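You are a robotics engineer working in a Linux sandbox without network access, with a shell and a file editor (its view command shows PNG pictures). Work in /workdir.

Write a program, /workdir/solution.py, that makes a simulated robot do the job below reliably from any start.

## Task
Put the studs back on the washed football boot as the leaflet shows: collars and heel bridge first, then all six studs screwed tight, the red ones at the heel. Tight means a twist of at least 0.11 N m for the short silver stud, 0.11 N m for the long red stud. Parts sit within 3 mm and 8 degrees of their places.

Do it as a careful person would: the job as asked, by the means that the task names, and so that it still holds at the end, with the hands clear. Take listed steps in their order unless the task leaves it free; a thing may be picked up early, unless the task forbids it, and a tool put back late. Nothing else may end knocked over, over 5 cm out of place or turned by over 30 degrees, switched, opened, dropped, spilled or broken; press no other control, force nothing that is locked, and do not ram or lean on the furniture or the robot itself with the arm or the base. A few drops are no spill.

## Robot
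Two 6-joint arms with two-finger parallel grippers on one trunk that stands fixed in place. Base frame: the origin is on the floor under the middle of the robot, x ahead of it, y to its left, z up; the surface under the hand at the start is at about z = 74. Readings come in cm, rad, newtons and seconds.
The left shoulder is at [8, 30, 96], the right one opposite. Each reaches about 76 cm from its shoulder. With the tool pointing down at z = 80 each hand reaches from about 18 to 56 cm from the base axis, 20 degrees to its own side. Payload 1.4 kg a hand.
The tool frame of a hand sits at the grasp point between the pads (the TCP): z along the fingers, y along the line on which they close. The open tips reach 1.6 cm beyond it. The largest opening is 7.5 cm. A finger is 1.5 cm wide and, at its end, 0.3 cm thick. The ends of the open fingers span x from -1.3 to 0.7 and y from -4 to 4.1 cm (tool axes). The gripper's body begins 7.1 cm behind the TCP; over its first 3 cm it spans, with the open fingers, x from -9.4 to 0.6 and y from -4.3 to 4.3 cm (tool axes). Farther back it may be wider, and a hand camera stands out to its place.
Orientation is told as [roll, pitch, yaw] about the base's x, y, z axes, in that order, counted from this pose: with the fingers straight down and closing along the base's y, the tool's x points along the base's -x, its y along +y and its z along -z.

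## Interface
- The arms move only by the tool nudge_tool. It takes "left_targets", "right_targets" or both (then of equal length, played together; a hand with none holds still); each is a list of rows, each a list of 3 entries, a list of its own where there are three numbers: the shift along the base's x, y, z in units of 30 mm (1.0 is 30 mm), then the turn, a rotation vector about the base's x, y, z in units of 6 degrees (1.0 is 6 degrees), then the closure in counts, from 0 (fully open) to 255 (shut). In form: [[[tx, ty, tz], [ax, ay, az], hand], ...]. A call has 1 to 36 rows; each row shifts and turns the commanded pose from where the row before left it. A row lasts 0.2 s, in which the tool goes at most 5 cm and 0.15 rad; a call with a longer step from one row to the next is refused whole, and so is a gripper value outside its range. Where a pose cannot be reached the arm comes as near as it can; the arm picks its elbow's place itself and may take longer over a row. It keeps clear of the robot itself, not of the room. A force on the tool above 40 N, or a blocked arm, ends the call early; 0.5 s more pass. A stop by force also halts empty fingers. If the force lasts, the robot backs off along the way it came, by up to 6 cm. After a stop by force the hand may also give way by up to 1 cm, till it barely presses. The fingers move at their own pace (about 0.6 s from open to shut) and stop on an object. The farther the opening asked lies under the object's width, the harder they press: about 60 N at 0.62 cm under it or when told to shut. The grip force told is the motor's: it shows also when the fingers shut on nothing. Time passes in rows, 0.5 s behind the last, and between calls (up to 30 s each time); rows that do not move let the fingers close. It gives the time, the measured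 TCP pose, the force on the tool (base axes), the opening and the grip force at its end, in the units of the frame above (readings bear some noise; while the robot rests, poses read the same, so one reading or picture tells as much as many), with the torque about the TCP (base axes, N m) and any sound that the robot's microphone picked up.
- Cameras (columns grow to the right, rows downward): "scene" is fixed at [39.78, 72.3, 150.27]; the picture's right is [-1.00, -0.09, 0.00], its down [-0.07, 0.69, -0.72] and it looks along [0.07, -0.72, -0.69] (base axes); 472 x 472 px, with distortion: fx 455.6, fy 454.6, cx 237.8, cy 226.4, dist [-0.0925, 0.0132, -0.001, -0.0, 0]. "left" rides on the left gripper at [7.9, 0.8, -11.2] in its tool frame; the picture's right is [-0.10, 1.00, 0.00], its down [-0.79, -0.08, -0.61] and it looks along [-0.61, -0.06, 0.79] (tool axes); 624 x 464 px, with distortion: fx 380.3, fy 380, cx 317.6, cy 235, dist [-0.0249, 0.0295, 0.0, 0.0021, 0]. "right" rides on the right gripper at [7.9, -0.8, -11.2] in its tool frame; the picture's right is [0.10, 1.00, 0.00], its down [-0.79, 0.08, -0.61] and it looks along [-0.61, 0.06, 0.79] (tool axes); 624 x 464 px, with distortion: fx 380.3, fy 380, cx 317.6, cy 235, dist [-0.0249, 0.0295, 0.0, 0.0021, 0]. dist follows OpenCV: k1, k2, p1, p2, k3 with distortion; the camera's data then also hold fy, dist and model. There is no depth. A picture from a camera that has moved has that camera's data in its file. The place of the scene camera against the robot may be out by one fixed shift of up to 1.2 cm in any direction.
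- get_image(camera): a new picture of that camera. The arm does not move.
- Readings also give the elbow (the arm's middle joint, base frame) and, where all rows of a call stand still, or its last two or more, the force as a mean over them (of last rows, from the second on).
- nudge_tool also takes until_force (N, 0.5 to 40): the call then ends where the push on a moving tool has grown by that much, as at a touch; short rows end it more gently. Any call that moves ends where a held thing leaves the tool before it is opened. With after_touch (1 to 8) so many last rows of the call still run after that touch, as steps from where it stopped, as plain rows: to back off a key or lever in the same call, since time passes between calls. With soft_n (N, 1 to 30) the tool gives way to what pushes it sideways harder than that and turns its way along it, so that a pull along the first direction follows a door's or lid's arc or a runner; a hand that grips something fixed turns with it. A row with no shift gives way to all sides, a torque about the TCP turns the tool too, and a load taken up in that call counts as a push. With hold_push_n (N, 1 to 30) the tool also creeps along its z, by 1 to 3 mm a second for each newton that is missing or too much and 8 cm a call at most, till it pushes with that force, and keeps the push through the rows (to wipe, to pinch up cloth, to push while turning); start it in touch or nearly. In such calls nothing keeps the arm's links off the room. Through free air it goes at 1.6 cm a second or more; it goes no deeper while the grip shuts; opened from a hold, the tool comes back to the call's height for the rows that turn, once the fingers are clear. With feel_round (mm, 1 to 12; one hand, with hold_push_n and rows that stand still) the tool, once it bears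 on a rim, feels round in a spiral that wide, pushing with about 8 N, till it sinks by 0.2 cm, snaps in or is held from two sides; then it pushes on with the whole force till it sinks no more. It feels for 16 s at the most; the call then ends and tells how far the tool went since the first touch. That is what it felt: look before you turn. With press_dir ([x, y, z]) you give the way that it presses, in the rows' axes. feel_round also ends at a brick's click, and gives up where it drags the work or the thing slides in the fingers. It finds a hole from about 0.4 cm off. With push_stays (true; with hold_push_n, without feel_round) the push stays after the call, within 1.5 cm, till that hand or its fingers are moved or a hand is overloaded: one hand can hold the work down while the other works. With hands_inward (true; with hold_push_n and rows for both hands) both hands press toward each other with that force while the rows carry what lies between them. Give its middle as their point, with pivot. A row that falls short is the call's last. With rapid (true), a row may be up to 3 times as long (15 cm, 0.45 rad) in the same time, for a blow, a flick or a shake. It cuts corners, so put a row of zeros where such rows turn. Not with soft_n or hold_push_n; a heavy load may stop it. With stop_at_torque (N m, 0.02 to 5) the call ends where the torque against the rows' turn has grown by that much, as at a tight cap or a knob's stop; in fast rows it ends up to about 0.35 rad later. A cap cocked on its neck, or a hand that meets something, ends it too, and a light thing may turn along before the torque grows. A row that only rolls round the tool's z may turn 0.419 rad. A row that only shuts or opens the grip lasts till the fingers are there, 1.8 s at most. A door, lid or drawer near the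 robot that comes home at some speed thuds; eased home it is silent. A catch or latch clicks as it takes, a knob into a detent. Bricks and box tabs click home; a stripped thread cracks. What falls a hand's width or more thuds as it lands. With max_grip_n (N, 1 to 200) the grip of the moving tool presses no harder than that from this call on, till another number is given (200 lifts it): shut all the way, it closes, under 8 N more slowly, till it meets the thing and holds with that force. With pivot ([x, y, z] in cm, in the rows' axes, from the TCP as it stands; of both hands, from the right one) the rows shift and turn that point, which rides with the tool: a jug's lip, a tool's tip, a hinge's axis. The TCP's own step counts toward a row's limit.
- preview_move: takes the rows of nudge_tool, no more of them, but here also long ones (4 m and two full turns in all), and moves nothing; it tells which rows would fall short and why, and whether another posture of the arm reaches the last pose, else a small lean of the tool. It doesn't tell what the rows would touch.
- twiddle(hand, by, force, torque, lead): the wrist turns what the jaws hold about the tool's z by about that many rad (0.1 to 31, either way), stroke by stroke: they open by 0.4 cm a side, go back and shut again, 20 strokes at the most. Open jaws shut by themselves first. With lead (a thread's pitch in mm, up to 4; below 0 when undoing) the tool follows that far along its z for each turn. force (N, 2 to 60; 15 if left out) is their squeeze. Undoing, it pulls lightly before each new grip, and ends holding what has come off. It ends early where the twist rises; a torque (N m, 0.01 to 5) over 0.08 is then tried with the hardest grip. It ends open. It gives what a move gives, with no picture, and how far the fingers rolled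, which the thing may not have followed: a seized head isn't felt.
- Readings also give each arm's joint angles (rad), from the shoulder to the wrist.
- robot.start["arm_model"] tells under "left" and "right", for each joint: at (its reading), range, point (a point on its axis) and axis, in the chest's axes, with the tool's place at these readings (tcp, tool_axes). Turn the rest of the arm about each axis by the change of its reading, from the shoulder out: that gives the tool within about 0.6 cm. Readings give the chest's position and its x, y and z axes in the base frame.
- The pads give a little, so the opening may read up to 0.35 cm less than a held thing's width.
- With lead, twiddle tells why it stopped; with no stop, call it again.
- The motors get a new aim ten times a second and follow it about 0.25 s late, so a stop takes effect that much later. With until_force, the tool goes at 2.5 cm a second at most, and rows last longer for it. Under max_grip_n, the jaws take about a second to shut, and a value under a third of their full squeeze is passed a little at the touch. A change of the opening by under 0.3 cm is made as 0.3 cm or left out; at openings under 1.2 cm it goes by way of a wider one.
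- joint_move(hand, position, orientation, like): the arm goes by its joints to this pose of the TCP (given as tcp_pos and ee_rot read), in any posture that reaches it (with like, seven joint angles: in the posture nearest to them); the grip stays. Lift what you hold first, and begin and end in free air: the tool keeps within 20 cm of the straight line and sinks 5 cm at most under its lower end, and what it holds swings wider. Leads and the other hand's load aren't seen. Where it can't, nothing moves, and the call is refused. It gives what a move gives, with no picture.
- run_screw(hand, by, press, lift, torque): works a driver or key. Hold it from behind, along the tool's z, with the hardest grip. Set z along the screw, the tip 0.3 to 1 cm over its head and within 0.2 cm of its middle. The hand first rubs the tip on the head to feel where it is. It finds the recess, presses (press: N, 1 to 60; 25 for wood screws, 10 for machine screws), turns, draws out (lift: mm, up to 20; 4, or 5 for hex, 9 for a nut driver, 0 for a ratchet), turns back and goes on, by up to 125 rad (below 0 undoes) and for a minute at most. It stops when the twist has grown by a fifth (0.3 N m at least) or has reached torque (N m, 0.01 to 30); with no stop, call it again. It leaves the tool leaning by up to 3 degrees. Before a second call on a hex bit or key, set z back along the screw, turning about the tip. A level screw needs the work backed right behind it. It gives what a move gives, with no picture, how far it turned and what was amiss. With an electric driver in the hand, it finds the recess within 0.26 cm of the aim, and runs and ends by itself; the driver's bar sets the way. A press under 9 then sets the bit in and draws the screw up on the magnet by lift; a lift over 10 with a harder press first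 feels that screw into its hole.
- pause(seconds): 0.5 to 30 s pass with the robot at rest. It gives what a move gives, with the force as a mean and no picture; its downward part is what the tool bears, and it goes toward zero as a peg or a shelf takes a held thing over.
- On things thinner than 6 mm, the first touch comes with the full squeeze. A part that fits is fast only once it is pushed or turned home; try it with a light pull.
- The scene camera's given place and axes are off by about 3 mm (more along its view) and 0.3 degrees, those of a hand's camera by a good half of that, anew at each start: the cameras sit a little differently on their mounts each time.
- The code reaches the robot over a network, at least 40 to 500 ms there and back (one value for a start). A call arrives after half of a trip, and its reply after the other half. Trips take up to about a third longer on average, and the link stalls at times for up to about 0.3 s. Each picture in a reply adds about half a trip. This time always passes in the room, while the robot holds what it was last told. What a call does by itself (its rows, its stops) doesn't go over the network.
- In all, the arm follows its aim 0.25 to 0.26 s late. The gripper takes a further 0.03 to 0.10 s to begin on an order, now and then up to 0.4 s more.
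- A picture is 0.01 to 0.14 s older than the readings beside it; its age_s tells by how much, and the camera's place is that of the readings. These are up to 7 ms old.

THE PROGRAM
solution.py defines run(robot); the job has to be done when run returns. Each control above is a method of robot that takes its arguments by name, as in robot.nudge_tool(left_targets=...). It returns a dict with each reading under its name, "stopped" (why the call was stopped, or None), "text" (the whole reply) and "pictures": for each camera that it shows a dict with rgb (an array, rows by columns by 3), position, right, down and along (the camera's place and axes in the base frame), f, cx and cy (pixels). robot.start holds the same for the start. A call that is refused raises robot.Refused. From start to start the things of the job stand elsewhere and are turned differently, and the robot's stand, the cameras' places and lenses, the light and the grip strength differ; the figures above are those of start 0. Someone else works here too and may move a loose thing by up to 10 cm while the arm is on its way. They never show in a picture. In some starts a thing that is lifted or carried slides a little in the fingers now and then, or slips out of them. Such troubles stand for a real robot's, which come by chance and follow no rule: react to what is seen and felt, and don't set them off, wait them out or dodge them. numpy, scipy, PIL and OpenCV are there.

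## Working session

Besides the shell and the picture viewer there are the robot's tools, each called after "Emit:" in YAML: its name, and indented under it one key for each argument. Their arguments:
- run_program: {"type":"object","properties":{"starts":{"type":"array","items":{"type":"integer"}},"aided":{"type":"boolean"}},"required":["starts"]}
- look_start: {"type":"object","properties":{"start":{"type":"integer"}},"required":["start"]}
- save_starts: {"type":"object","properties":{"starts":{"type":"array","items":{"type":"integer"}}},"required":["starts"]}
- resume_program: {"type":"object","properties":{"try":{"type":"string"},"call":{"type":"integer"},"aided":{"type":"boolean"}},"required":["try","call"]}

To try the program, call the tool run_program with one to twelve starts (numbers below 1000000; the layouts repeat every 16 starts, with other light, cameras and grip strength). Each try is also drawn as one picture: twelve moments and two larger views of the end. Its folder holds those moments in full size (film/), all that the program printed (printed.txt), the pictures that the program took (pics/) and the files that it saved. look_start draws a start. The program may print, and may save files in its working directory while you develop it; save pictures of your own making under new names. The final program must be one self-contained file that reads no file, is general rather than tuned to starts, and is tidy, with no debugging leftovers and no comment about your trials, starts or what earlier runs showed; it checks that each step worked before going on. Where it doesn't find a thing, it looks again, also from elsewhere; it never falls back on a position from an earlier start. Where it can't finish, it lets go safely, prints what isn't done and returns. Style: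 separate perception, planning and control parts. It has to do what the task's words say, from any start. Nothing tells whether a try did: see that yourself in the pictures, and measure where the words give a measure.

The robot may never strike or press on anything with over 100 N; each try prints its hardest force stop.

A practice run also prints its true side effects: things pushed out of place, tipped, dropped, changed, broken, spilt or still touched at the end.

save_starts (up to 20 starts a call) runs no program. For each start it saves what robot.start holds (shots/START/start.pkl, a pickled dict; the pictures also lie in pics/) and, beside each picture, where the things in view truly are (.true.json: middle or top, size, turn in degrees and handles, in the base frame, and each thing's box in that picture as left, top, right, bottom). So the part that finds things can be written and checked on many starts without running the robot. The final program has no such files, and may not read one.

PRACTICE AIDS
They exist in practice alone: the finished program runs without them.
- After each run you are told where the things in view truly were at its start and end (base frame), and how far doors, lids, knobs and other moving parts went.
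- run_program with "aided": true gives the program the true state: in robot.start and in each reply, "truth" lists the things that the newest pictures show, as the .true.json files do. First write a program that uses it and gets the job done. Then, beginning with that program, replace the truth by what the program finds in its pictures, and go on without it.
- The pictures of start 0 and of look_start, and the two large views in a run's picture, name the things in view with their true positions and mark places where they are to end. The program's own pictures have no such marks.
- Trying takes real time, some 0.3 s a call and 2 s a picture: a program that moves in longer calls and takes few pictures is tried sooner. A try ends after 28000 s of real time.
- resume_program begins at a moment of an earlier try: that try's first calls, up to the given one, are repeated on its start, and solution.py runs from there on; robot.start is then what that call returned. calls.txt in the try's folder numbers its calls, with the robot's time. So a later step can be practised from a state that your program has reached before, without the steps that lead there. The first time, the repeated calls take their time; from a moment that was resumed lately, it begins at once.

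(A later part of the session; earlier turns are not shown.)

View /workdir/pics/m.png

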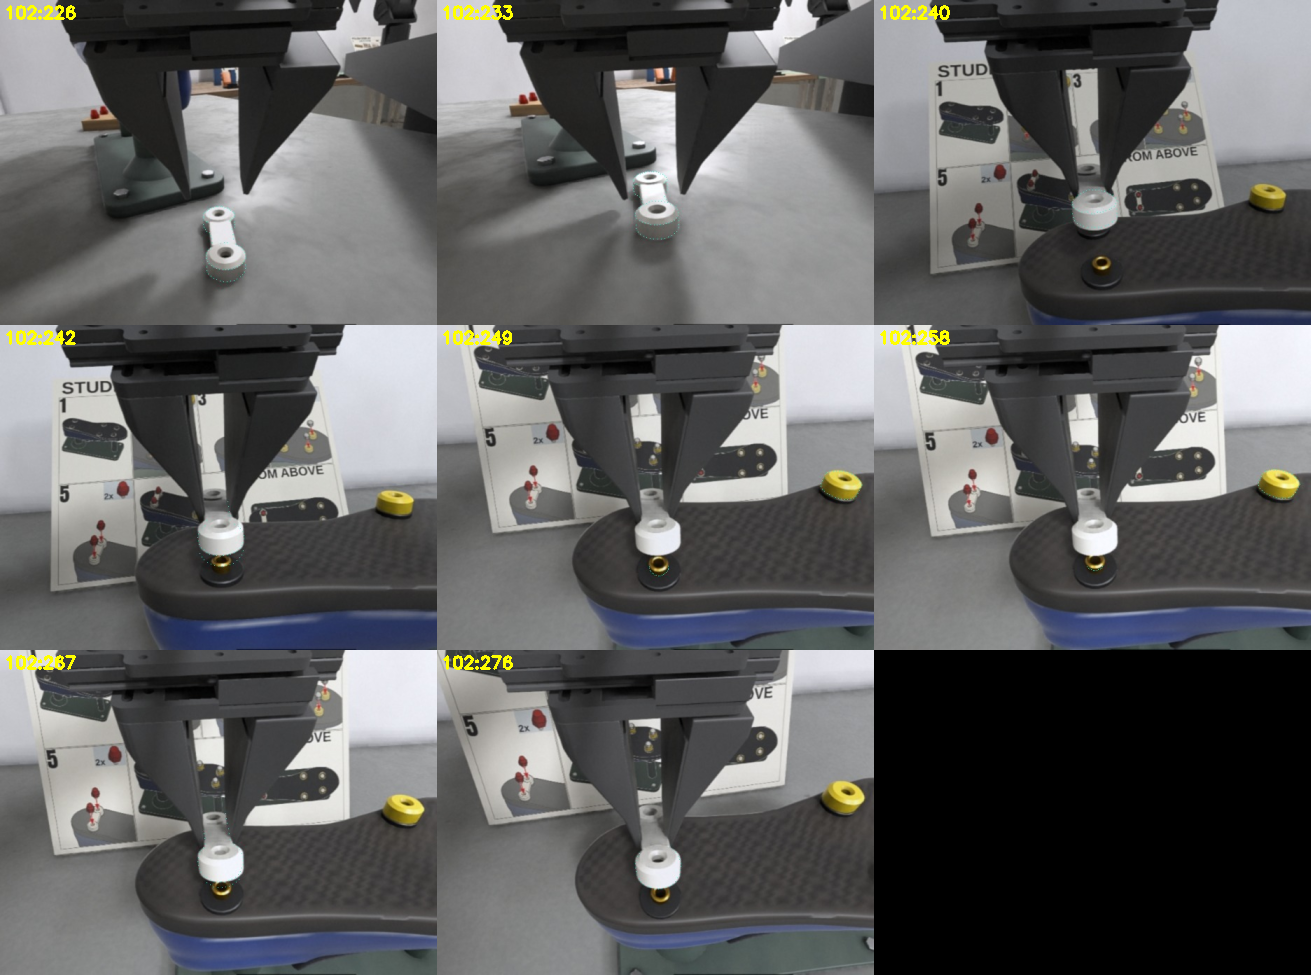

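```bash
cd /workdir; wc -l src/*.py; cat src/a_geometry.py src/b_models.py
```

```text
  193 src/a_geometry.py
  115 src/b_models.py
  149 src/c_vision.py
  255 src/d_belief.py
  202 src/e_finding.py
  136 src/f_room.py
  208 src/g_planning.py
  163 src/h_arm.py
  338 src/i_skills.py
   94 src/j_job.py
 1853 total
import contextlib
import itertools
import re
from collections import Counter, namedtuple

import cv2
import numpy as np
from scipy import ndimage
from scipy.linalg import block_diag
from scipy.signal import find_peaks
from scipy.spatial import ConvexHull

# =============================================================================
# Geometry and kinematics (cm, rad)
# =============================================================================

UP = np.array([0.0, 0.0, 1.0])
DEG = np.pi / 180
SIDES = ("left", "right")
TOOL_DOWN = np.diag([-1.0, 1.0, -1.0])


def rot_x(a):
    c, s = np.cos(a), np.sin(a)
    return np.array([[1, 0, 0], [0, c, -s], [0, s, c]])


def rot_y(a):
    c, s = np.cos(a), np.sin(a)
    return np.array([[c, 0, s], [0, 1, 0], [-s, 0, c]])


def rot_z(a):
    c, s = np.cos(a), np.sin(a)
    return np.array([[c, -s, 0], [s, c, 0], [0, 0, 1]])


def rot_exp(vector):
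    return cv2.Rodrigues(np.asarray(vector, float))[0]


def rot_log(R):
    w = np.array([R[2, 1] - R[1, 2], R[0, 2] - R[2, 0], R[1, 0] - R[0, 1]]) / 2
    sine, cosine = np.linalg.norm(w), (np.trace(R) - 1) / 2
    if sine < 1e-6 and cosine < 0:
        return cv2.Rodrigues(R)[0].ravel()
    return w * np.arctan2(sine, cosine) / max(sine, 1e-12)


def wrap(angle, period=2 * np.pi):
    return (angle + period / 2) % period - period / 2


def heading(angle):
    return np.array([np.cos(angle), np.sin(angle), 0.0])


def bearing(vector):
    return np.arctan2(vector[1], vector[0])


def level_gap(a, b):
    return np.hypot(a[0] - b[0], a[1] - b[1])


class Pose:
    """A rigid placement: position p and rotation R."""

    def __init__(self, p=(0, 0, 0), R=None):
        self.p = np.array(p, float)
        self.R = np.eye(3) if R is None else R

    def __matmul__(self, other):
        return Pose(self.p + self.R @ other.p, self.R @ other.R)

    def inverse(self):
        return Pose(-self.R.T @ self.p, self.R.T)

    def apply(self, points):
        return np.asarray(points, float) @ self.R.T + self.p

    def local(self, points):
        return (np.asarray(points, float) - self.p) @ self.R

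    def shifted(self, shift):
        return Pose(self.p + shift, self.R)

    def turned(self, R, about):
        return Pose(about + R @ (self.p - about), R @ self.R)

    def twisted(self, twist):
        return Pose(self.p + twist[:3], rot_exp(twist[3:]) @ self.R)

    def twist_to(self, other):
        return np.r_[other.p - self.p, rot_log(other.R @ self.R.T)]


def tool_rotation(yaw, tilt, roll=0.0):
    """Fingers tilted forward from straight down, toward the bearing yaw."""
    return rot_z(yaw) @ rot_y(-tilt) @ rot_z(roll) @ TOOL_DOWN


def pinch(point, yaw, tilt):
    """The tool's pose with the fingers' ends on both sides of a point and no lower than it."""
    R = tool_rotation(yaw, tilt)
    corners = np.array([[0.6, 0, 1.56], [-0.37, 0, 1.56]]) @ R.T
    middle = R @ [0.11 + 0.37 * np.clip(tilt / (30 * DEG), -0.25, 1), 0, 1.56]
    return Pose(np.array(point, float) - [middle[0], middle[1], corners[:, 2].min()], R)


class Kinematics:
    """Closed-form model of one arm: swing, shoulder, elbow, wrist pitch, wrist yaw, roll."""

    SHOULDER_OUT, UPPER_ARM, WRIST_LINK = 2.0, 26.4, 7.4
    FOREARM = np.array([24.5, 0.0, 6.0])
    FLANGE = np.array([[0.0, 0, 1], [0, 1, 0], [-1, 0, 0]])
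    WRIST_TO_TCP = np.array([4.4, 0.0, 16.635])
    LOW = np.array([-2.5, -1.5, 0.36, -1.51, -1.51, -2.03])
    HIGH = np.array([2.5, 2.03, 3.0, 1.51, 1.51, 2.03])

    def __init__(self, side):
        self.base = np.array([6.0, 30.0 if side == "left" else -30.0, 96.0])

    def chain(self, q):
        """The tool's pose, and a point on each joint's axis with that axis."""
        R = rot_z(q[0])
        shoulder, across = self.base + R[:, 0] * self.SHOULDER_OUT, R[:, 1]
        R = R @ rot_y(q[1])
        elbow = shoulder + R[:, 2] * self.UPPER_ARM
        R = R @ rot_y(q[2] - np.pi / 2)
        wrist = elbow + R @ self.FOREARM
        R = R @ rot_y(q[3])
        hand, yaw_axis = wrist + R[:, 0] * self.WRIST_LINK, R[:, 2]
        R = R @ rot_z(q[4]) @ rot_x(q[5]) @ self.FLANGE
        points = np.array([self.base, shoulder, elbow, wrist, hand, hand])
        axes = np.array([UP, across, across, across, yaw_axis, R[:, 2]])
        return Pose(hand + R @ self.WRIST_TO_TCP, R), points, axes

    def forward(self, q):
        return self.chain(q)[0]

    def solve(self, pose):
        """Joint angles for a pose; beyond reach, those of the stretched arm."""
        hand = pose.p - pose.R @ self.WRIST_TO_TCP - self.base
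        swing = bearing(hand)
        M = rot_z(-swing) @ pose.R @ self.FLANGE.T
        pitch = np.arctan2(-M[2, 0], M[0, 0])
        out = np.hypot(*hand[:2]) - self.SHOULDER_OUT - self.WRIST_LINK * np.cos(pitch)
        rise = hand[2] + self.WRIST_LINK * np.sin(pitch)
        a, b = self.UPPER_ARM, np.linalg.norm(self.FOREARM)
        bend = np.arccos(np.clip((out**2 + rise**2 - a * a - b * b) / (2 * a * b), -1, 1))
        shoulder = np.arctan2(out, rise) - np.arctan2(b * np.sin(bend), a + b * np.cos(bend))
        elbow = bend + np.arctan2(self.FOREARM[2], self.FOREARM[0])
        return np.array([swing, shoulder, elbow, pitch - shoulder - elbow + np.pi / 2,
                         np.arcsin(np.clip(M[1, 0], -1, 1)), np.arctan2(-M[1, 2], M[1, 1])])

    def attainable(self, pose):
        """The pose itself, or one that is turned and drawn in as far as the joints' ranges ask."""
        for _ in range(4):
            q = self.solve(pose)
            kept = np.clip(q, self.LOW + 0.01, self.HIGH - 0.01)
            if np.array_equal(q, kept):
                return pose
            pose = Pose(pose.p, self.forward(kept).R)
        return self.forward(kept)

    def ease(self, q):
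        """1 or more well inside the joints' ranges and the reach, below 0 outside."""
        bend = q[2] - np.arctan2(self.FOREARM[2], self.FOREARM[0])
        spare = (self.UPPER_ARM + np.linalg.norm(self.FOREARM)) * (1 - np.cos(bend / 2))
        return min(np.min(q - self.LOW) / 0.2, np.min(self.HIGH - q) / 0.2, (spare - 0.2) / 2)

    def links(self, q):
        """Spheres (x, y, z, radius) that fill the arm from the shoulder to the wrist."""
        _, points, axes = self.chain(q)
        centres = np.vstack([np.linspace(points[1], points[2], 6), np.linspace(points[2], points[3], 7)[1:],
                             points[4], points[4] + 4.5 * axes[4]])
        return np.c_[centres, [4.0] * 12 + [3.4] * 2]

    def error_basis(self, q):
        """Tool twists for joint offsets, a skewed gripper mount and sag, in units of their spread."""
        tool, points, axes = self.chain(q)
        joints = np.c_[np.cross(axes, tool.p - points), axes].T
        mount = np.kron(np.eye(2), tool.R)
        weight_at = points[5] + 7 * tool.R[:, 2]
        load = np.sum(axes * np.cross(weight_at - points, -UP), axis=1) / 30
        return np.c_[joints * [0.02, 0.015, 0.02, 0.04, 0.04, 0.04],
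                     mount * [0.5, 0.5, 0.5, 0.04, 0.04, 0.04],
                     (joints * load)[:, 1:5] * [0.015, 0.02, 0.04, 0.04],
                     np.eye(6) * [0.3, 0.3, 0.3, 0.006, 0.006, 0.006]]


ARMS = {side: Kinematics(side) for side in SIDES}

# =============================================================================
# Shapes of the things and of the hand
# =============================================================================

TABLE_Z = 74.0
SEAT_HEIGHT = 15.3              # the pads on the sole, above the table
COLLAR_HEIGHT = 1.0
BLOCK_HEIGHT = 2.0
SHANK_LENGTH = 1.1
HEX_HEIGHT = 0.72
SOCKETS = np.array([[2.0, 0, 0], [-2.0, 0, 0], [2.9, -12.8, 0], [-3.3, -12.8, 0],
                    [2.5, -18.8, 0], [-1.9, -18.8, 0]])
BLOCK_HOLES = np.array([[x, y, BLOCK_HEIGHT] for x in (-4.5, 0, 4.5) for y in (2.3, -2.3)])
FINGER_END = np.array([0.3, 0.0, 1.56])


def lathe(*profile, sides=32, at=(0, 0)):
    """Points of a body of revolution, from (radius, height) pairs."""
    angles = np.arange(sides) * 2 * np.pi / sides
    return np.vstack([np.c_[at[0] + r * np.cos(angles), at[1] + r * np.sin(angles), np.full(sides, z)]
                      for r, z in profile])


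def box(xs, ys, zs):
    return np.array(list(itertools.product(xs, ys, zs)), float)


class Shape:
    """A union of convex pieces; hue names the colour by which its outline is told."""

    def __init__(self, hue, *pieces):
        self.hue, self.pieces = hue, pieces
        self.faces = [np.unique(ConvexHull(piece).equations.round(4), axis=0) for piece in pieces]
        points = np.vstack(pieces)
        self.middle = (points.min(0) + points.max(0)) / 2
        self.radius = np.linalg.norm(points - self.middle, axis=1).max()

    def blocks(self, eye, points, grow, skip=None):
        """Which of the points are hidden from the eye (both in the shape's own frame)."""
        hidden = np.zeros(len(points), bool)
        for k, faces in enumerate(self.faces):
            start = faces[:, :3] @ eye + faces[:, 3] - grow
            slope = (points - eye) @ faces[:, :3].T
            t = -start / np.where(np.abs(slope) < 1e-9, 1e-9, slope)
            enter = np.where(slope < 0, t, 0).max(axis=1)
            leave = np.where(slope >= 0, t, 1).min(axis=1)
            hidden |= (enter < leave) if skip is None else (enter < leave) & (skip != k)
        return hidden

    def distance(self, points):
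        """A lower bound on each point's distance from the shape."""
        return np.min([(points @ f[:, :3].T + f[:, 3]).max(axis=1) for f in self.faces], axis=0)


FINGER_TIP = np.vstack([box((-0.37, 0.6), (0, 0.29), (1.56,)), box((-1.4, 0.6), (0, 0.52), (0.5,))])
FINGER_BLADE = np.vstack([box((-1.4, 0.6), (0, 0.6), (0.6,)), box((-4.2, 0.6), (0, 1.7), (-2.5,)),
                          box((-8.5, 0.6), (0, 2.6), (-5.6, -6.8))])
FINGERS = [(sign, Shape(hue, piece * [1, sign, 1]))
           for hue, piece in (("dark", FINGER_TIP), (None, FINGER_BLADE)) for sign in (1, -1)]
PALM = Shape(None, box((-9.4, 0.6), (-5.0, 5.0), (-5.5, -10.0)))


def gripper_parts(width):
    return [(shape, Pose([0, sign * width / 2, 0])) for sign, shape in FINGERS] + [(PALM, Pose())]


def hand_spheres(width):
    """Spheres (x, y, z, radius) in tool axes that fill fingers, palm, wrist and camera."""
    finger = np.array([[0.1, 0.15, 1.0, 0.3], [-0.4, 0.3, -0.3, 0.7], [-0.5, 0.8, -2.5, 1.0], [-3.0, 0.8, -2.6, 1.0],
                       [-0.7, 1.3, -5.6, 1.3], [-4.0, 1.3, -5.6, 1.3], [-7.2, 1.3, -6.0, 1.3]]) + [0, width / 2, 0, 0]
    body = [[x, y, -8.5, 2.0] for x in (-7.4, -4.4, -1.4) for y in (-2.8, 2.8)] + [[-4.4, 0, -12.5, 3.2]]
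    camera = [[2.0, 0, -12.5, 0.8], [5.0, 0, -12.5, 0.8], [8.5, 0.8, -12.0, 1.4], [8.5, -0.8, -12.0, 1.4]]
    return np.vstack([finger, finger * [1, -1, 1, 1], body, camera])


def slab(low, high, *discs):
    return np.vstack([lathe((r, low), (r, high), sides=12, at=(x, y)) for x, y, r in discs])


BOSS = Shape("brass", lathe((0.46, 0.4), (0.36, 0.5)))
COLLAR = Shape("yellow", lathe((1.0, 0), (1.05, 0.06), (1.05, 0.8), (0.8, COLLAR_HEIGHT)))
RING_TOP = Shape("white", lathe((1.05, 0.8), (0.8, COLLAR_HEIGHT)))
BRIDGE = Shape("white", *[lathe((1.0, 0), (1.05, 0.06), (1.05, 0.72), at=(x, 0)) for x in (2, -2)],
               box((-2, 2), (-0.6, 0.6), (0, 0.85)))
RED_HEAD = Shape("red", lathe((0.75, 0), (0.75, HEX_HEIGHT), (0.45, 1.65), (0.35, 1.7), sides=16))
SILVER_HEAD = Shape(None, lathe((0.7, 0), (0.7, HEX_HEIGHT), (0.3, 1.2), sides=16))
SHANK_AND_HEX = [lathe((0.23, 0), (0.23, -SHANK_LENGTH), sides=12), lathe((0.76, 0), (0.76, HEX_HEIGHT), sides=6)]
STUD_FACETS = {kind: [ConvexHull(piece) for piece in (*SHANK_AND_HEX, lathe((0.63, HEX_HEIGHT), *cap, sides=12))]
               for kind, cap in (("silver stud", ((0.5, 1.0), (0.2, 1.2))), ("red stud", ((0.45, 1.65), (0.35, 1.7))))}
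HEX_MIDDLE = HEX_HEIGHT / 2 * UP
BLOCK = Shape("wood", slab(0, BLOCK_HEIGHT, *[(x, y, 0.4) for x in (-6.1, 6.1) for y in (-3.8, 3.8)]))
BOOT = Shape(None,
             np.vstack([slab(-2.2, -0.3, (0, 0.3, 3.9), (-0.2, -13, 5.0), (0.3, -19.7, 4.2)),
                        slab(-8.6, -8.5, (0, 0.4, 3.4), (0, -5, 3.0)), slab(-5.1, -5, (0, -19, 2.8))]),
             box((-5.5, 5.5), (3.2, -21.4), (-SEAT_HEIGHT, 1.2 - SEAT_HEIGHT)),
             lathe((3.0, -14.3), (1.5, -8), sides=8, at=(0, -2)), lathe((1.3, -14.3), (1.3, -4), sides=8, at=(0, -18.7)))
BOOT_MIDDLE = np.array([0.0, -9.5, 0.0])
LEAFLET = Shape(None, np.array([[x, y, z] for x, z in ((0, 0), (15.3, 26.5), (19.3, 0)) for y in (-21.0, 21.0)]))
PAGE_SHADES = np.array([[int(shade) for shade in row] for row in """
    878777788777788788899  878777788778888878899  799997898568998789978  868999999999999999999
    722348979999989998999  733336555699879866679  865346444477555655557  899986444477455555556
    888887666788655666568  689858779999988788889  899887333557999999999  888888322323575555469
    887788323323653222227  865567433333874334459  754446876434889999999  765556777777778888888
    """.split()], float).ravel()
PAGE_POINTS = np.array([[15.3 * up, y, 26.5 * up] for up in np.arange(15.5, 0, -1) / 16 for y in range(20, -21, -2)])
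PLATFORM = Shape(None, box((-12, 17), (-42, 42), (83, 87.5)), box((-12, -2), (-5, 5), (87, 150)))
SHAPES = {"collar": [(COLLAR, Pose())], "silver stud": [(SILVER_HEAD, Pose())], "red stud": [(RED_HEAD, Pose())],
          "bridge": [(BRIDGE, Pose()), (RING_TOP, Pose([2, 0, 0])), (RING_TOP, Pose([-2, 0, 0]))]}


def resting(kind, place, yaw):
    """The pose of a part that rests on the table; a stud lies on its side with its head toward the yaw."""
    ground = Pose([*place[:2], TABLE_Z], rot_z(yaw))
    return ground @ Pose([-HEX_HEIGHT / 2, 0, 0.67], rot_y(np.pi / 2)) if kind in STUD_FACETS else ground
```

```bash
cd /workdir; cat src/c_vision.py src/d_belief.py
```

```text
# =============================================================================
# Perception: pictures
# =============================================================================

class Picture:
    """One picture with its lens, and colour maps made from it on demand."""

    def __init__(self, data):
        self.focal = np.array([data["f"], data.get("fy", data["f"])], float)
        self.centre = np.array([data["cx"], data["cy"]], float)
        self.dist = np.array(data.get("dist", np.zeros(5)), float)
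        u, _, v = np.linalg.svd(np.array([data["right"], data["down"], data["along"]], float).T)
        self.told = Pose(data["position"], u @ v)
        rgb = np.asarray(data["rgb"], np.float32)[..., :3]
        self.size = np.array(rgb.shape[1::-1])
        grey = rgb.mean(axis=2)
        mid = (grey > 45) & (grey < 215)
        cast = np.median(rgb[mid] / grey[mid, None], axis=0) if mid.any() else np.ones(3, np.float32)
        self.rgb = cv2.GaussianBlur(rgb / cast, (0, 0), 0.6)
        self.grey = self.rgb.mean(axis=2)
        self.maps = {}

    def project(self, camera, points):
        """Pixels of world points; those behind or far beside the camera land far outside."""
        q = camera.local(np.atleast_2d(points))
        xy = q[:, :2] / np.maximum(q[:, 2:], 1e-3)
        xy[q[:, 2] < 0.5] = 9.0
        x, y = np.clip(xy, -1.5, 1.5).T
        k1, k2, p1, p2, k3 = self.dist
        rr = np.minimum(x * x + y * y, 2.0)
        gain = 1 + rr * (k1 + rr * (k2 + rr * k3))
        bent = xy * gain[:, None] + np.c_[2 * p1 * x * y + p2 * (rr + 2 * x * x),
                                          p1 * (rr + 2 * y * y) + 2 * p2 * x * y]
        return bent * self.focal + self.centre

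    def pixel_rate(self, camera, points):
        """Change of each point's pixel with its world position (n x 2 x 3)."""
        here = self.project(camera, points)
        return np.stack([(self.project(camera, points + step) - here) / 1e-3
                         for step in 1e-3 * np.eye(3)], axis=2)

    def rays(self, camera, pixels):
        lens = np.array([[self.focal[0], 0, self.centre[0]], [0, self.focal[1], self.centre[1]], [0, 0, 1]])
        xy = cv2.undistortPoints(np.array(pixels, float).reshape(-1, 1, 2), lens, self.dist).reshape(-1, 2)
        rays = np.c_[xy, np.ones(len(xy))] @ camera.R.T
        return rays / np.linalg.norm(rays, axis=1, keepdims=True)

    def on_level(self, camera, pixels, z):
        rays = self.rays(camera, pixels)
        return camera.p + rays * ((z - camera.p[2]) / np.minimum(rays[:, 2:], -1e-3))

    def contains(self, pixels, border=4):
        return np.all((pixels >= border) & (pixels < self.size - border), axis=1)

    def colour(self, hue):
        """Two maps of a hue: one that drops by about 1 across its outline, one linear in light."""
        if hue not in self.maps:
            r, g, b = np.moveaxis(self.rgb, 2, 0)
            if hue == "yellow":
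                maps = np.clip(((g - b) / (g + 20) - 0.06) / 0.14, 0, 1), g - b
            elif hue == "brass":
                maps = np.log(np.maximum(r - b, 0) + 25) / 0.8, r - 0.9 * b
            elif hue == "red":
                maps = np.clip(((r - g) / (r + 20) - 0.3) / 0.2, 0, 1), r - 1.3 * g
            elif hue == "wood":
                maps = np.clip(((r - b) / (r + 20) - 0.12) / 0.18, 0, 1), r - b
            elif hue == "white":
                maps = np.log(self.grey + 20) / 0.25, self.grey
            else:
                maps = -np.log(self.grey + 20) / 0.3, -self.grey
            self.maps[hue] = maps
        return self.maps[hue]


def sample(image, pixels):
    flat = np.asarray(pixels, float).reshape(-1, 2)
    values = ndimage.map_coordinates(image, flat.T[::-1], order=1, mode="nearest")
    return values.reshape(np.shape(pixels)[:-1])


def peak(scores):
    """The place of a map's highest score, counted from the map's middle, and that score."""
    v, u = np.unravel_index(scores.argmax(), scores.shape)
    return np.array([u, v], float) - len(scores) // 2, float(scores[v, u])


class Outline:
    """Points along the visible silhouette of a shape, with their pixels and outward normals."""

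    def __init__(self, picture, camera, shape, pose, covers=()):
        points, normals, owners = [np.zeros((0, 3))], [np.zeros((0, 2))], [np.zeros(0)]
        for k, piece in enumerate(shape.pieces):
            if camera.local(pose.apply(piece))[:, 2].min() < 1.5:
                continue
            pixels = picture.project(camera, pose.apply(piece))
            ring = cv2.convexHull(pixels.astype(np.float32), returnPoints=False).ravel()
            after = np.roll(ring, -1)
            edges = pixels[after] - pixels[ring]
            lengths = np.linalg.norm(edges, axis=1) + 1e-9
            ends = np.cumsum(lengths)
            n = int(np.clip(ends[-1] / 2.5, 12, 32 + ends[-1] / 40))
            along = (np.arange(n) + 0.5) / n * ends[-1]
            i = np.searchsorted(ends, along)
            part = 1 - (ends[i] - along) / lengths[i]
            points.append(piece[ring[i]] + part[:, None] * (piece[after[i]] - piece[ring[i]]))
            normals.append(edges[i, ::-1] * [1, -1] / lengths[i, None])
            owners.append(np.full(n, k))
        self.points, self.normals, owners = np.vstack(points), np.vstack(normals), np.concatenate(owners)
        eye = pose.local(camera.p)
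        self.keep(~shape.blocks(eye, eye + 1.5 * (self.points - eye), 0.04, skip=owners))
        self.whole = max(len(self.points), 1)
        world = pose.apply(self.points)
        seen = picture.contains(picture.project(camera, world), 6)
        for cover, place in covers:
            seen &= ~cover.blocks(place.local(camera.p), place.local(world), 0.05)
        self.keep(seen)
        self.pixels = picture.project(camera, pose.apply(self.points))

    def keep(self, chosen):
        self.points, self.normals = self.points[chosen], self.normals[chosen]
        if hasattr(self, "pixels"):
            self.pixels = self.pixels[chosen]

    def matches(self, picture, hue, reach):
        """How many of the points lie on an edge of the hue, for each shift in the picture up to reach."""
        pad = reach + 4
        share = np.pad(picture.colour(hue)[0], pad, mode="edge")
        total = np.zeros((2 * reach + 1,) * 2, np.float32)
        for pixel, normal in zip(self.pixels, self.normals):
            (u, v), (a, b) = (np.rint(pixel + side * normal).astype(int) + pad - reach for side in (-1.5, 2.5))
            drop = share[v:v + len(total), u:u + len(total)] - share[b:b + len(total), a:a + len(total)]
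            total += np.clip(drop, -0.5, 1)
        return cv2.GaussianBlur(total, (0, 0), 1.0)

    def edges(self, picture, hue, reach):
        """How far out along each normal the true edge lies, and which edges are clear."""
        steps = np.arange(-reach - 3, reach + 3.01, 0.5)
        aside = self.normals[:, ::-1] * [1, -1]
        lines = self.pixels[:, None] + steps[:, None] * self.normals[:, None]
        share, strength = (np.mean([sample(image, lines + k * aside[:, None]) for k in (-1, 0, 1)], axis=0)
                           for image in picture.colour(hue))
        drop = np.minimum(ndimage.correlate1d(share, [0.25] * 4 + [0] + [-0.25] * 4, axis=1), 1.0)
        fall = -np.gradient(strength, axis=1)
        rough = np.argmax(np.where(np.abs(steps) <= reach, drop - 0.03 * np.abs(steps), -9), axis=1)
        near = np.abs(steps - steps[rough, None] + 0.25) <= 2.3
        fall = np.maximum(fall, 0) * near
        fall = np.maximum(fall - 0.5 * fall.max(axis=1, keepdims=True), 0) + 1e-9 * near
        return fall @ steps / fall.sum(axis=1), drop[np.arange(len(rough)), rough] > 0.35

# =============================================================================
# Perception: one Kalman filter over the arms' errors and the places of things
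# =============================================================================

def carried(rate, lever):
    """Rate of a frame's twist, taken about a point that lies at lever from its origin."""
    return np.vstack([rate[:3] + np.cross(rate[3:].T, lever).T, rate[3:]])


class Belief:
    """Mean and covariance of all unknowns; each hand, camera and thing owns a slot in them."""

    def __init__(self):
        self.mean, self.cov = np.zeros(0), np.zeros((0, 0))

    def new_slot(self, spread):
        first, count = len(self.mean), len(spread)
        self.mean, self.cov = np.pad(self.mean, (0, count)), np.pad(self.cov, (0, count))
        slot = slice(first, first + count)
        self.loosen(slot, spread)
        return slot

    def rate(self, slot, columns):
        rate = np.zeros((len(columns), len(self.mean)))
        rate[:, slot] = columns
        return rate

    def loosen(self, slot, spread):
        self.cov[slot, slot] += np.diag(np.square(spread))

    def fade(self, slot, kept):
        self.mean[slot] *= kept
        self.cov[slot] *= kept
        self.cov[:, slot] *= kept

    def derive(self, slot, rate):
        """Restart a slot at zero, as uncertain as the given function of all unknowns."""
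        change = np.eye(len(self.mean))
        change[slot] = rate
        self.mean[slot] = 0
        self.cov = change @ self.cov @ change.T

    def spread(self, rate):
        return np.sqrt(np.maximum(np.einsum("ij,jk,ik->i", rate, self.cov, rate), 0))

    def correct(self, rate, miss, noise, prior=None):
        """Take in measurements that miss their prediction; with prior, as a step of an iteration."""
        mean, cov = prior or (self.mean, self.cov)
        gain = np.linalg.solve(rate @ cov @ rate.T + noise, rate @ cov).T
        self.mean = mean + gain @ (miss + rate @ (self.mean - mean))
        cov = cov - gain @ rate @ cov
        self.cov = (cov + cov.T) / 2


class Hand:
    """Where a tool truly is: its reading, the arm's smooth error, the swing joint's play, and a drift."""

    DRIFT = np.array([0.06] * 3 + [0.004] * 3)
    PLAY = 0.0028

    def __init__(self, belief, side):
        self.belief, self.side, self.model = belief, side, ARMS[side]
        self.errors = belief.new_slot(np.ones(22))
        self.drift = belief.new_slot(self.DRIFT)
        self.reading = self.q = self.basis = self.force = self.torque = None
        self.width = self.grip_force = self.slack = 0.0

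    def read(self, reply):
        roll, pitch, yaw = reply[self.side + "_ee_rot"]
        self.move_to(Pose(reply[self.side + "_tcp_pos"], rot_z(yaw) @ rot_y(pitch) @ rot_x(roll) @ TOOL_DOWN))
        self.width, self.grip_force = reply[self.side + "_gripper_width"], reply[self.side + "_grip_force"]
        self.force, self.torque = (np.array(reply[self.side + key], float) for key in ("_force", "_torque"))

    def move_to(self, reading):
        q = self.model.solve(reading)
        if self.reading is not None:
            step = self.reading.twist_to(reading)
            moved = np.linalg.norm(step[:3]) + 10 * np.linalg.norm(step[3:])
            kept = np.exp(-(moved + 3 * min(moved, 0.4)) / 10)
            self.belief.fade(self.drift, kept)
            self.belief.loosen(self.drift, self.DRIFT * np.sqrt(1 - kept**2))
            self.slack = np.clip(self.slack - (q[0] - self.q[0]), -self.PLAY, self.PLAY)
        self.reading, self.q, self.basis = reading, q, self.model.error_basis(q)

    @property
    def pose(self):
        twist = self.basis @ self.belief.mean[self.errors] + self.belief.mean[self.drift]
        return self.reading.twisted(twist).turned(rot_z(self.slack), self.model.base)

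    def rate(self):
        return self.belief.rate(self.errors, self.basis) + self.belief.rate(self.drift, np.eye(6))

    def reading_for(self, pose):
        """What the motors will read when the tool truly is at the pose, the play aside."""
        reading = pose
        for _ in range(3):
            error = self.model.error_basis(self.model.solve(reading)) @ self.belief.mean[self.errors]
            reading = pose.twisted(-error - self.belief.mean[self.drift])
        return reading

    def joints_for(self, pose):
        return self.model.solve(self.reading_for(pose))

    def pose_at(self, q):
        return self.model.forward(q).twisted(self.model.error_basis(q) @ self.belief.mean[self.errors])

    def body(self, q, spheres):
        """The arm's spheres at these joint readings, after those that are given in tool axes."""
        return np.vstack([np.c_[self.pose_at(q).apply(spheres[:, :3]), spheres[:, 3]], self.model.links(q)])


class Thing:
    """A rigid body or camera that stands in the room or rides on a holder; parts are (shape, place) pairs."""

    def __init__(self, belief, pose, spread, parts=(), holder=None):
        self.belief, self.nominal, self.parts, self.holder = belief, pose, list(parts), holder
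        self.slot = belief.new_slot(spread)

    @property
    def local(self):
        return self.nominal.twisted(self.belief.mean[self.slot])

    @property
    def pose(self):
        return self.holder.pose @ self.local if self.holder else self.local

    def rate(self):
        if not self.holder:
            return self.belief.rate(self.slot, np.eye(6))
        base = self.holder.pose
        return (self.belief.rate(self.slot, np.kron(np.eye(2), base.R))
                + carried(self.holder.rate(), base.R @ self.local.p))

    def hand_to(self, holder):
        """From now on it rides on the holder, or stands in the room if that is None."""
        pose, rate = self.pose, self.rate()
        if holder:
            base = holder.pose
            rate = np.kron(np.eye(2), base.R.T) @ (rate - carried(holder.rate(), pose.p - base.p))
            pose = base.inverse() @ pose
        self.belief.derive(self.slot, rate)
        self.nominal, self.holder = pose, holder

    def put(self, pose, spread, holder=None):
        """Forget what was known and assume the pose, given in the holder's frame."""
        self.belief.fade(self.slot, 0.0)
        self.belief.loosen(self.slot, spread)
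        self.nominal, self.holder = pose, holder

    def loosen(self, spread):
        self.belief.loosen(self.slot, spread)

    def solids(self):
        pose = self.pose
        return [(shape, pose @ place) for shape, place in self.parts]


class View:
    """A picture from a known camera; fits the outlines of things to it and so corrects the belief."""

    def __init__(self, picture, camera, room, grippers, spheres):
        self.picture, self.camera, self.room, self.belief = picture, camera, room, camera.belief
        self.grippers, self.spheres = grippers, spheres

    def free(self, covers):
        """A mask of the pixels that show neither the robot nor any of these things."""
        picture, camera = self.picture, self.camera.pose
        free = np.ones(picture.grey.shape, np.uint8)
        for shape, pose in [solid for thing in (*self.grippers, *covers) if thing for solid in thing.solids()]:
            for piece in shape.pieces:
                points = pose.apply(piece)
                points = points[camera.local(points)[:, 2] > 0.6]
                if len(points) > 2:
                    cv2.fillConvexPoly(free, cv2.convexHull(np.int32(np.rint(picture.project(camera, points)))), 0)
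        for *centre, radius in self.spheres:
            depth = camera.local(centre)[2]
            if depth > 2 * radius:
                pixel = np.rint(picture.project(camera, centre)[0])
                cv2.circle(free, (int(pixel[0]), int(pixel[1])), int(picture.focal[0] * (radius + 1.5) / depth), 0, -1)
        return cv2.erode(free, np.ones((7, 7), np.uint8), borderValue=0)

    def outline(self, thing, part):
        shape, place = part
        covers = [solid for other in (*self.grippers, *self.room.things())
                  for solid, own in zip(other.solids(), other.parts) if own is not part]
        outline = Outline(self.picture, self.camera.pose, shape, thing.pose @ place, covers)
        return outline if len(outline.points) >= np.clip(0.3 * outline.whole, 8, 13) else None

    def pixel_rate(self, thing, points):
        """Change of the pixels of a thing's world points with all unknowns (n x 2 x unknowns)."""
        camera = self.camera.pose
        rate = carried(thing.rate(), camera.p - thing.pose.p) - self.camera.rate()
        slope = self.picture.pixel_rate(camera, points)
        return np.concatenate([slope, np.cross((points - camera.p)[:, None], slope)], axis=2) @ rate

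    def tie(self, thing, points, pixels, noise=2.0):
        """Correct the belief so that points of a thing fall on these pixels."""
        prior = self.belief.mean.copy(), self.belief.cov.copy()
        for _ in range(3):
            world = thing.pose.apply(points)
            miss = (pixels - self.picture.project(self.camera.pose, world)).ravel()
            self.belief.correct(np.vstack(self.pixel_rate(thing, world)), miss, np.eye(len(miss)) * noise**2, prior)

    def lock_on(self, targets):
        """Search each target within its uncertainty, the best first; gives those that were found."""
        found, pending = [], list(targets)
        while pending:
            trials = []
            for thing, part in pending:
                outline = self.outline(thing, part)
                if outline:
                    rate = self.pixel_rate(thing, (thing.pose @ part[1]).apply([part[0].middle]))[0]
                    reach = int(np.clip(3.5 * self.belief.spread(rate).max() + 2, 3, 45))
                    shift, score = peak(outline.matches(self.picture, part[0].hue, reach) / len(outline.points))
                    if score > 0.4:
                        trials.append((score * min(len(outline.points), 24), thing, part, rate, shift))
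            if not trials:
                break
            _, thing, part, rate, shift = max(trials, key=lambda trial: trial[0])
            self.belief.correct(rate, shift, np.eye(2) * 1.5**2)
            found.append((thing, part))
            pending = [(trial[1], trial[2]) for trial in trials if trial[2] is not part]
        return found

    def edge_terms(self, thing, part, reach):
        outline = self.outline(thing, part)
        if not outline:
            return None
        miss, clear = outline.edges(self.picture, part[0].hue, reach)
        if clear.sum() < 6:
            return None
        points, normals, miss = outline.points[clear], outline.normals[clear], miss[clear]
        rate = np.einsum("ni,nij->nj", normals, self.pixel_rate(thing, (thing.pose @ part[1]).apply(points)))
        noise = np.diag(0.4**2 * (1 + (miss / (0.3 * reach))**2)) + 0.3**2 + 0.2**2 * normals @ normals.T
        return rate, miss, noise, np.sum(np.abs(miss) < 1.2) / len(clear)

    def agreement(self, thing):
        """The share of a thing's visible outline that lies where it is believed to."""
        terms = [self.edge_terms(thing, part, 4) for part in thing.parts]
        return max(term[3] if term else 0.0 for term in terms)

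    def fit(self, *things):
        """Gives, for each thing, the shares of its parts' visible outlines that fit."""
        prior = self.belief.mean.copy(), self.belief.cov.copy()
        found = self.lock_on([(thing, part) for thing in things for part in thing.parts if part[0].hue])
        for reach, least in ((4, 0), (3, 0), (2, 0.25), (2, 0.35)):
            terms = [(thing, *term) for thing, part in found for term in [self.edge_terms(thing, part, reach)]
                     if term and term[3] >= least]
            if not terms:
                self.belief.mean, self.belief.cov = prior
                break
            _, rates, misses, noises, _ = zip(*terms)
            self.belief.correct(np.vstack(rates), np.concatenate(misses), block_diag(*noises), prior)
        return {thing: [term[4] for term in terms if term[0] is thing] for thing in things}
```

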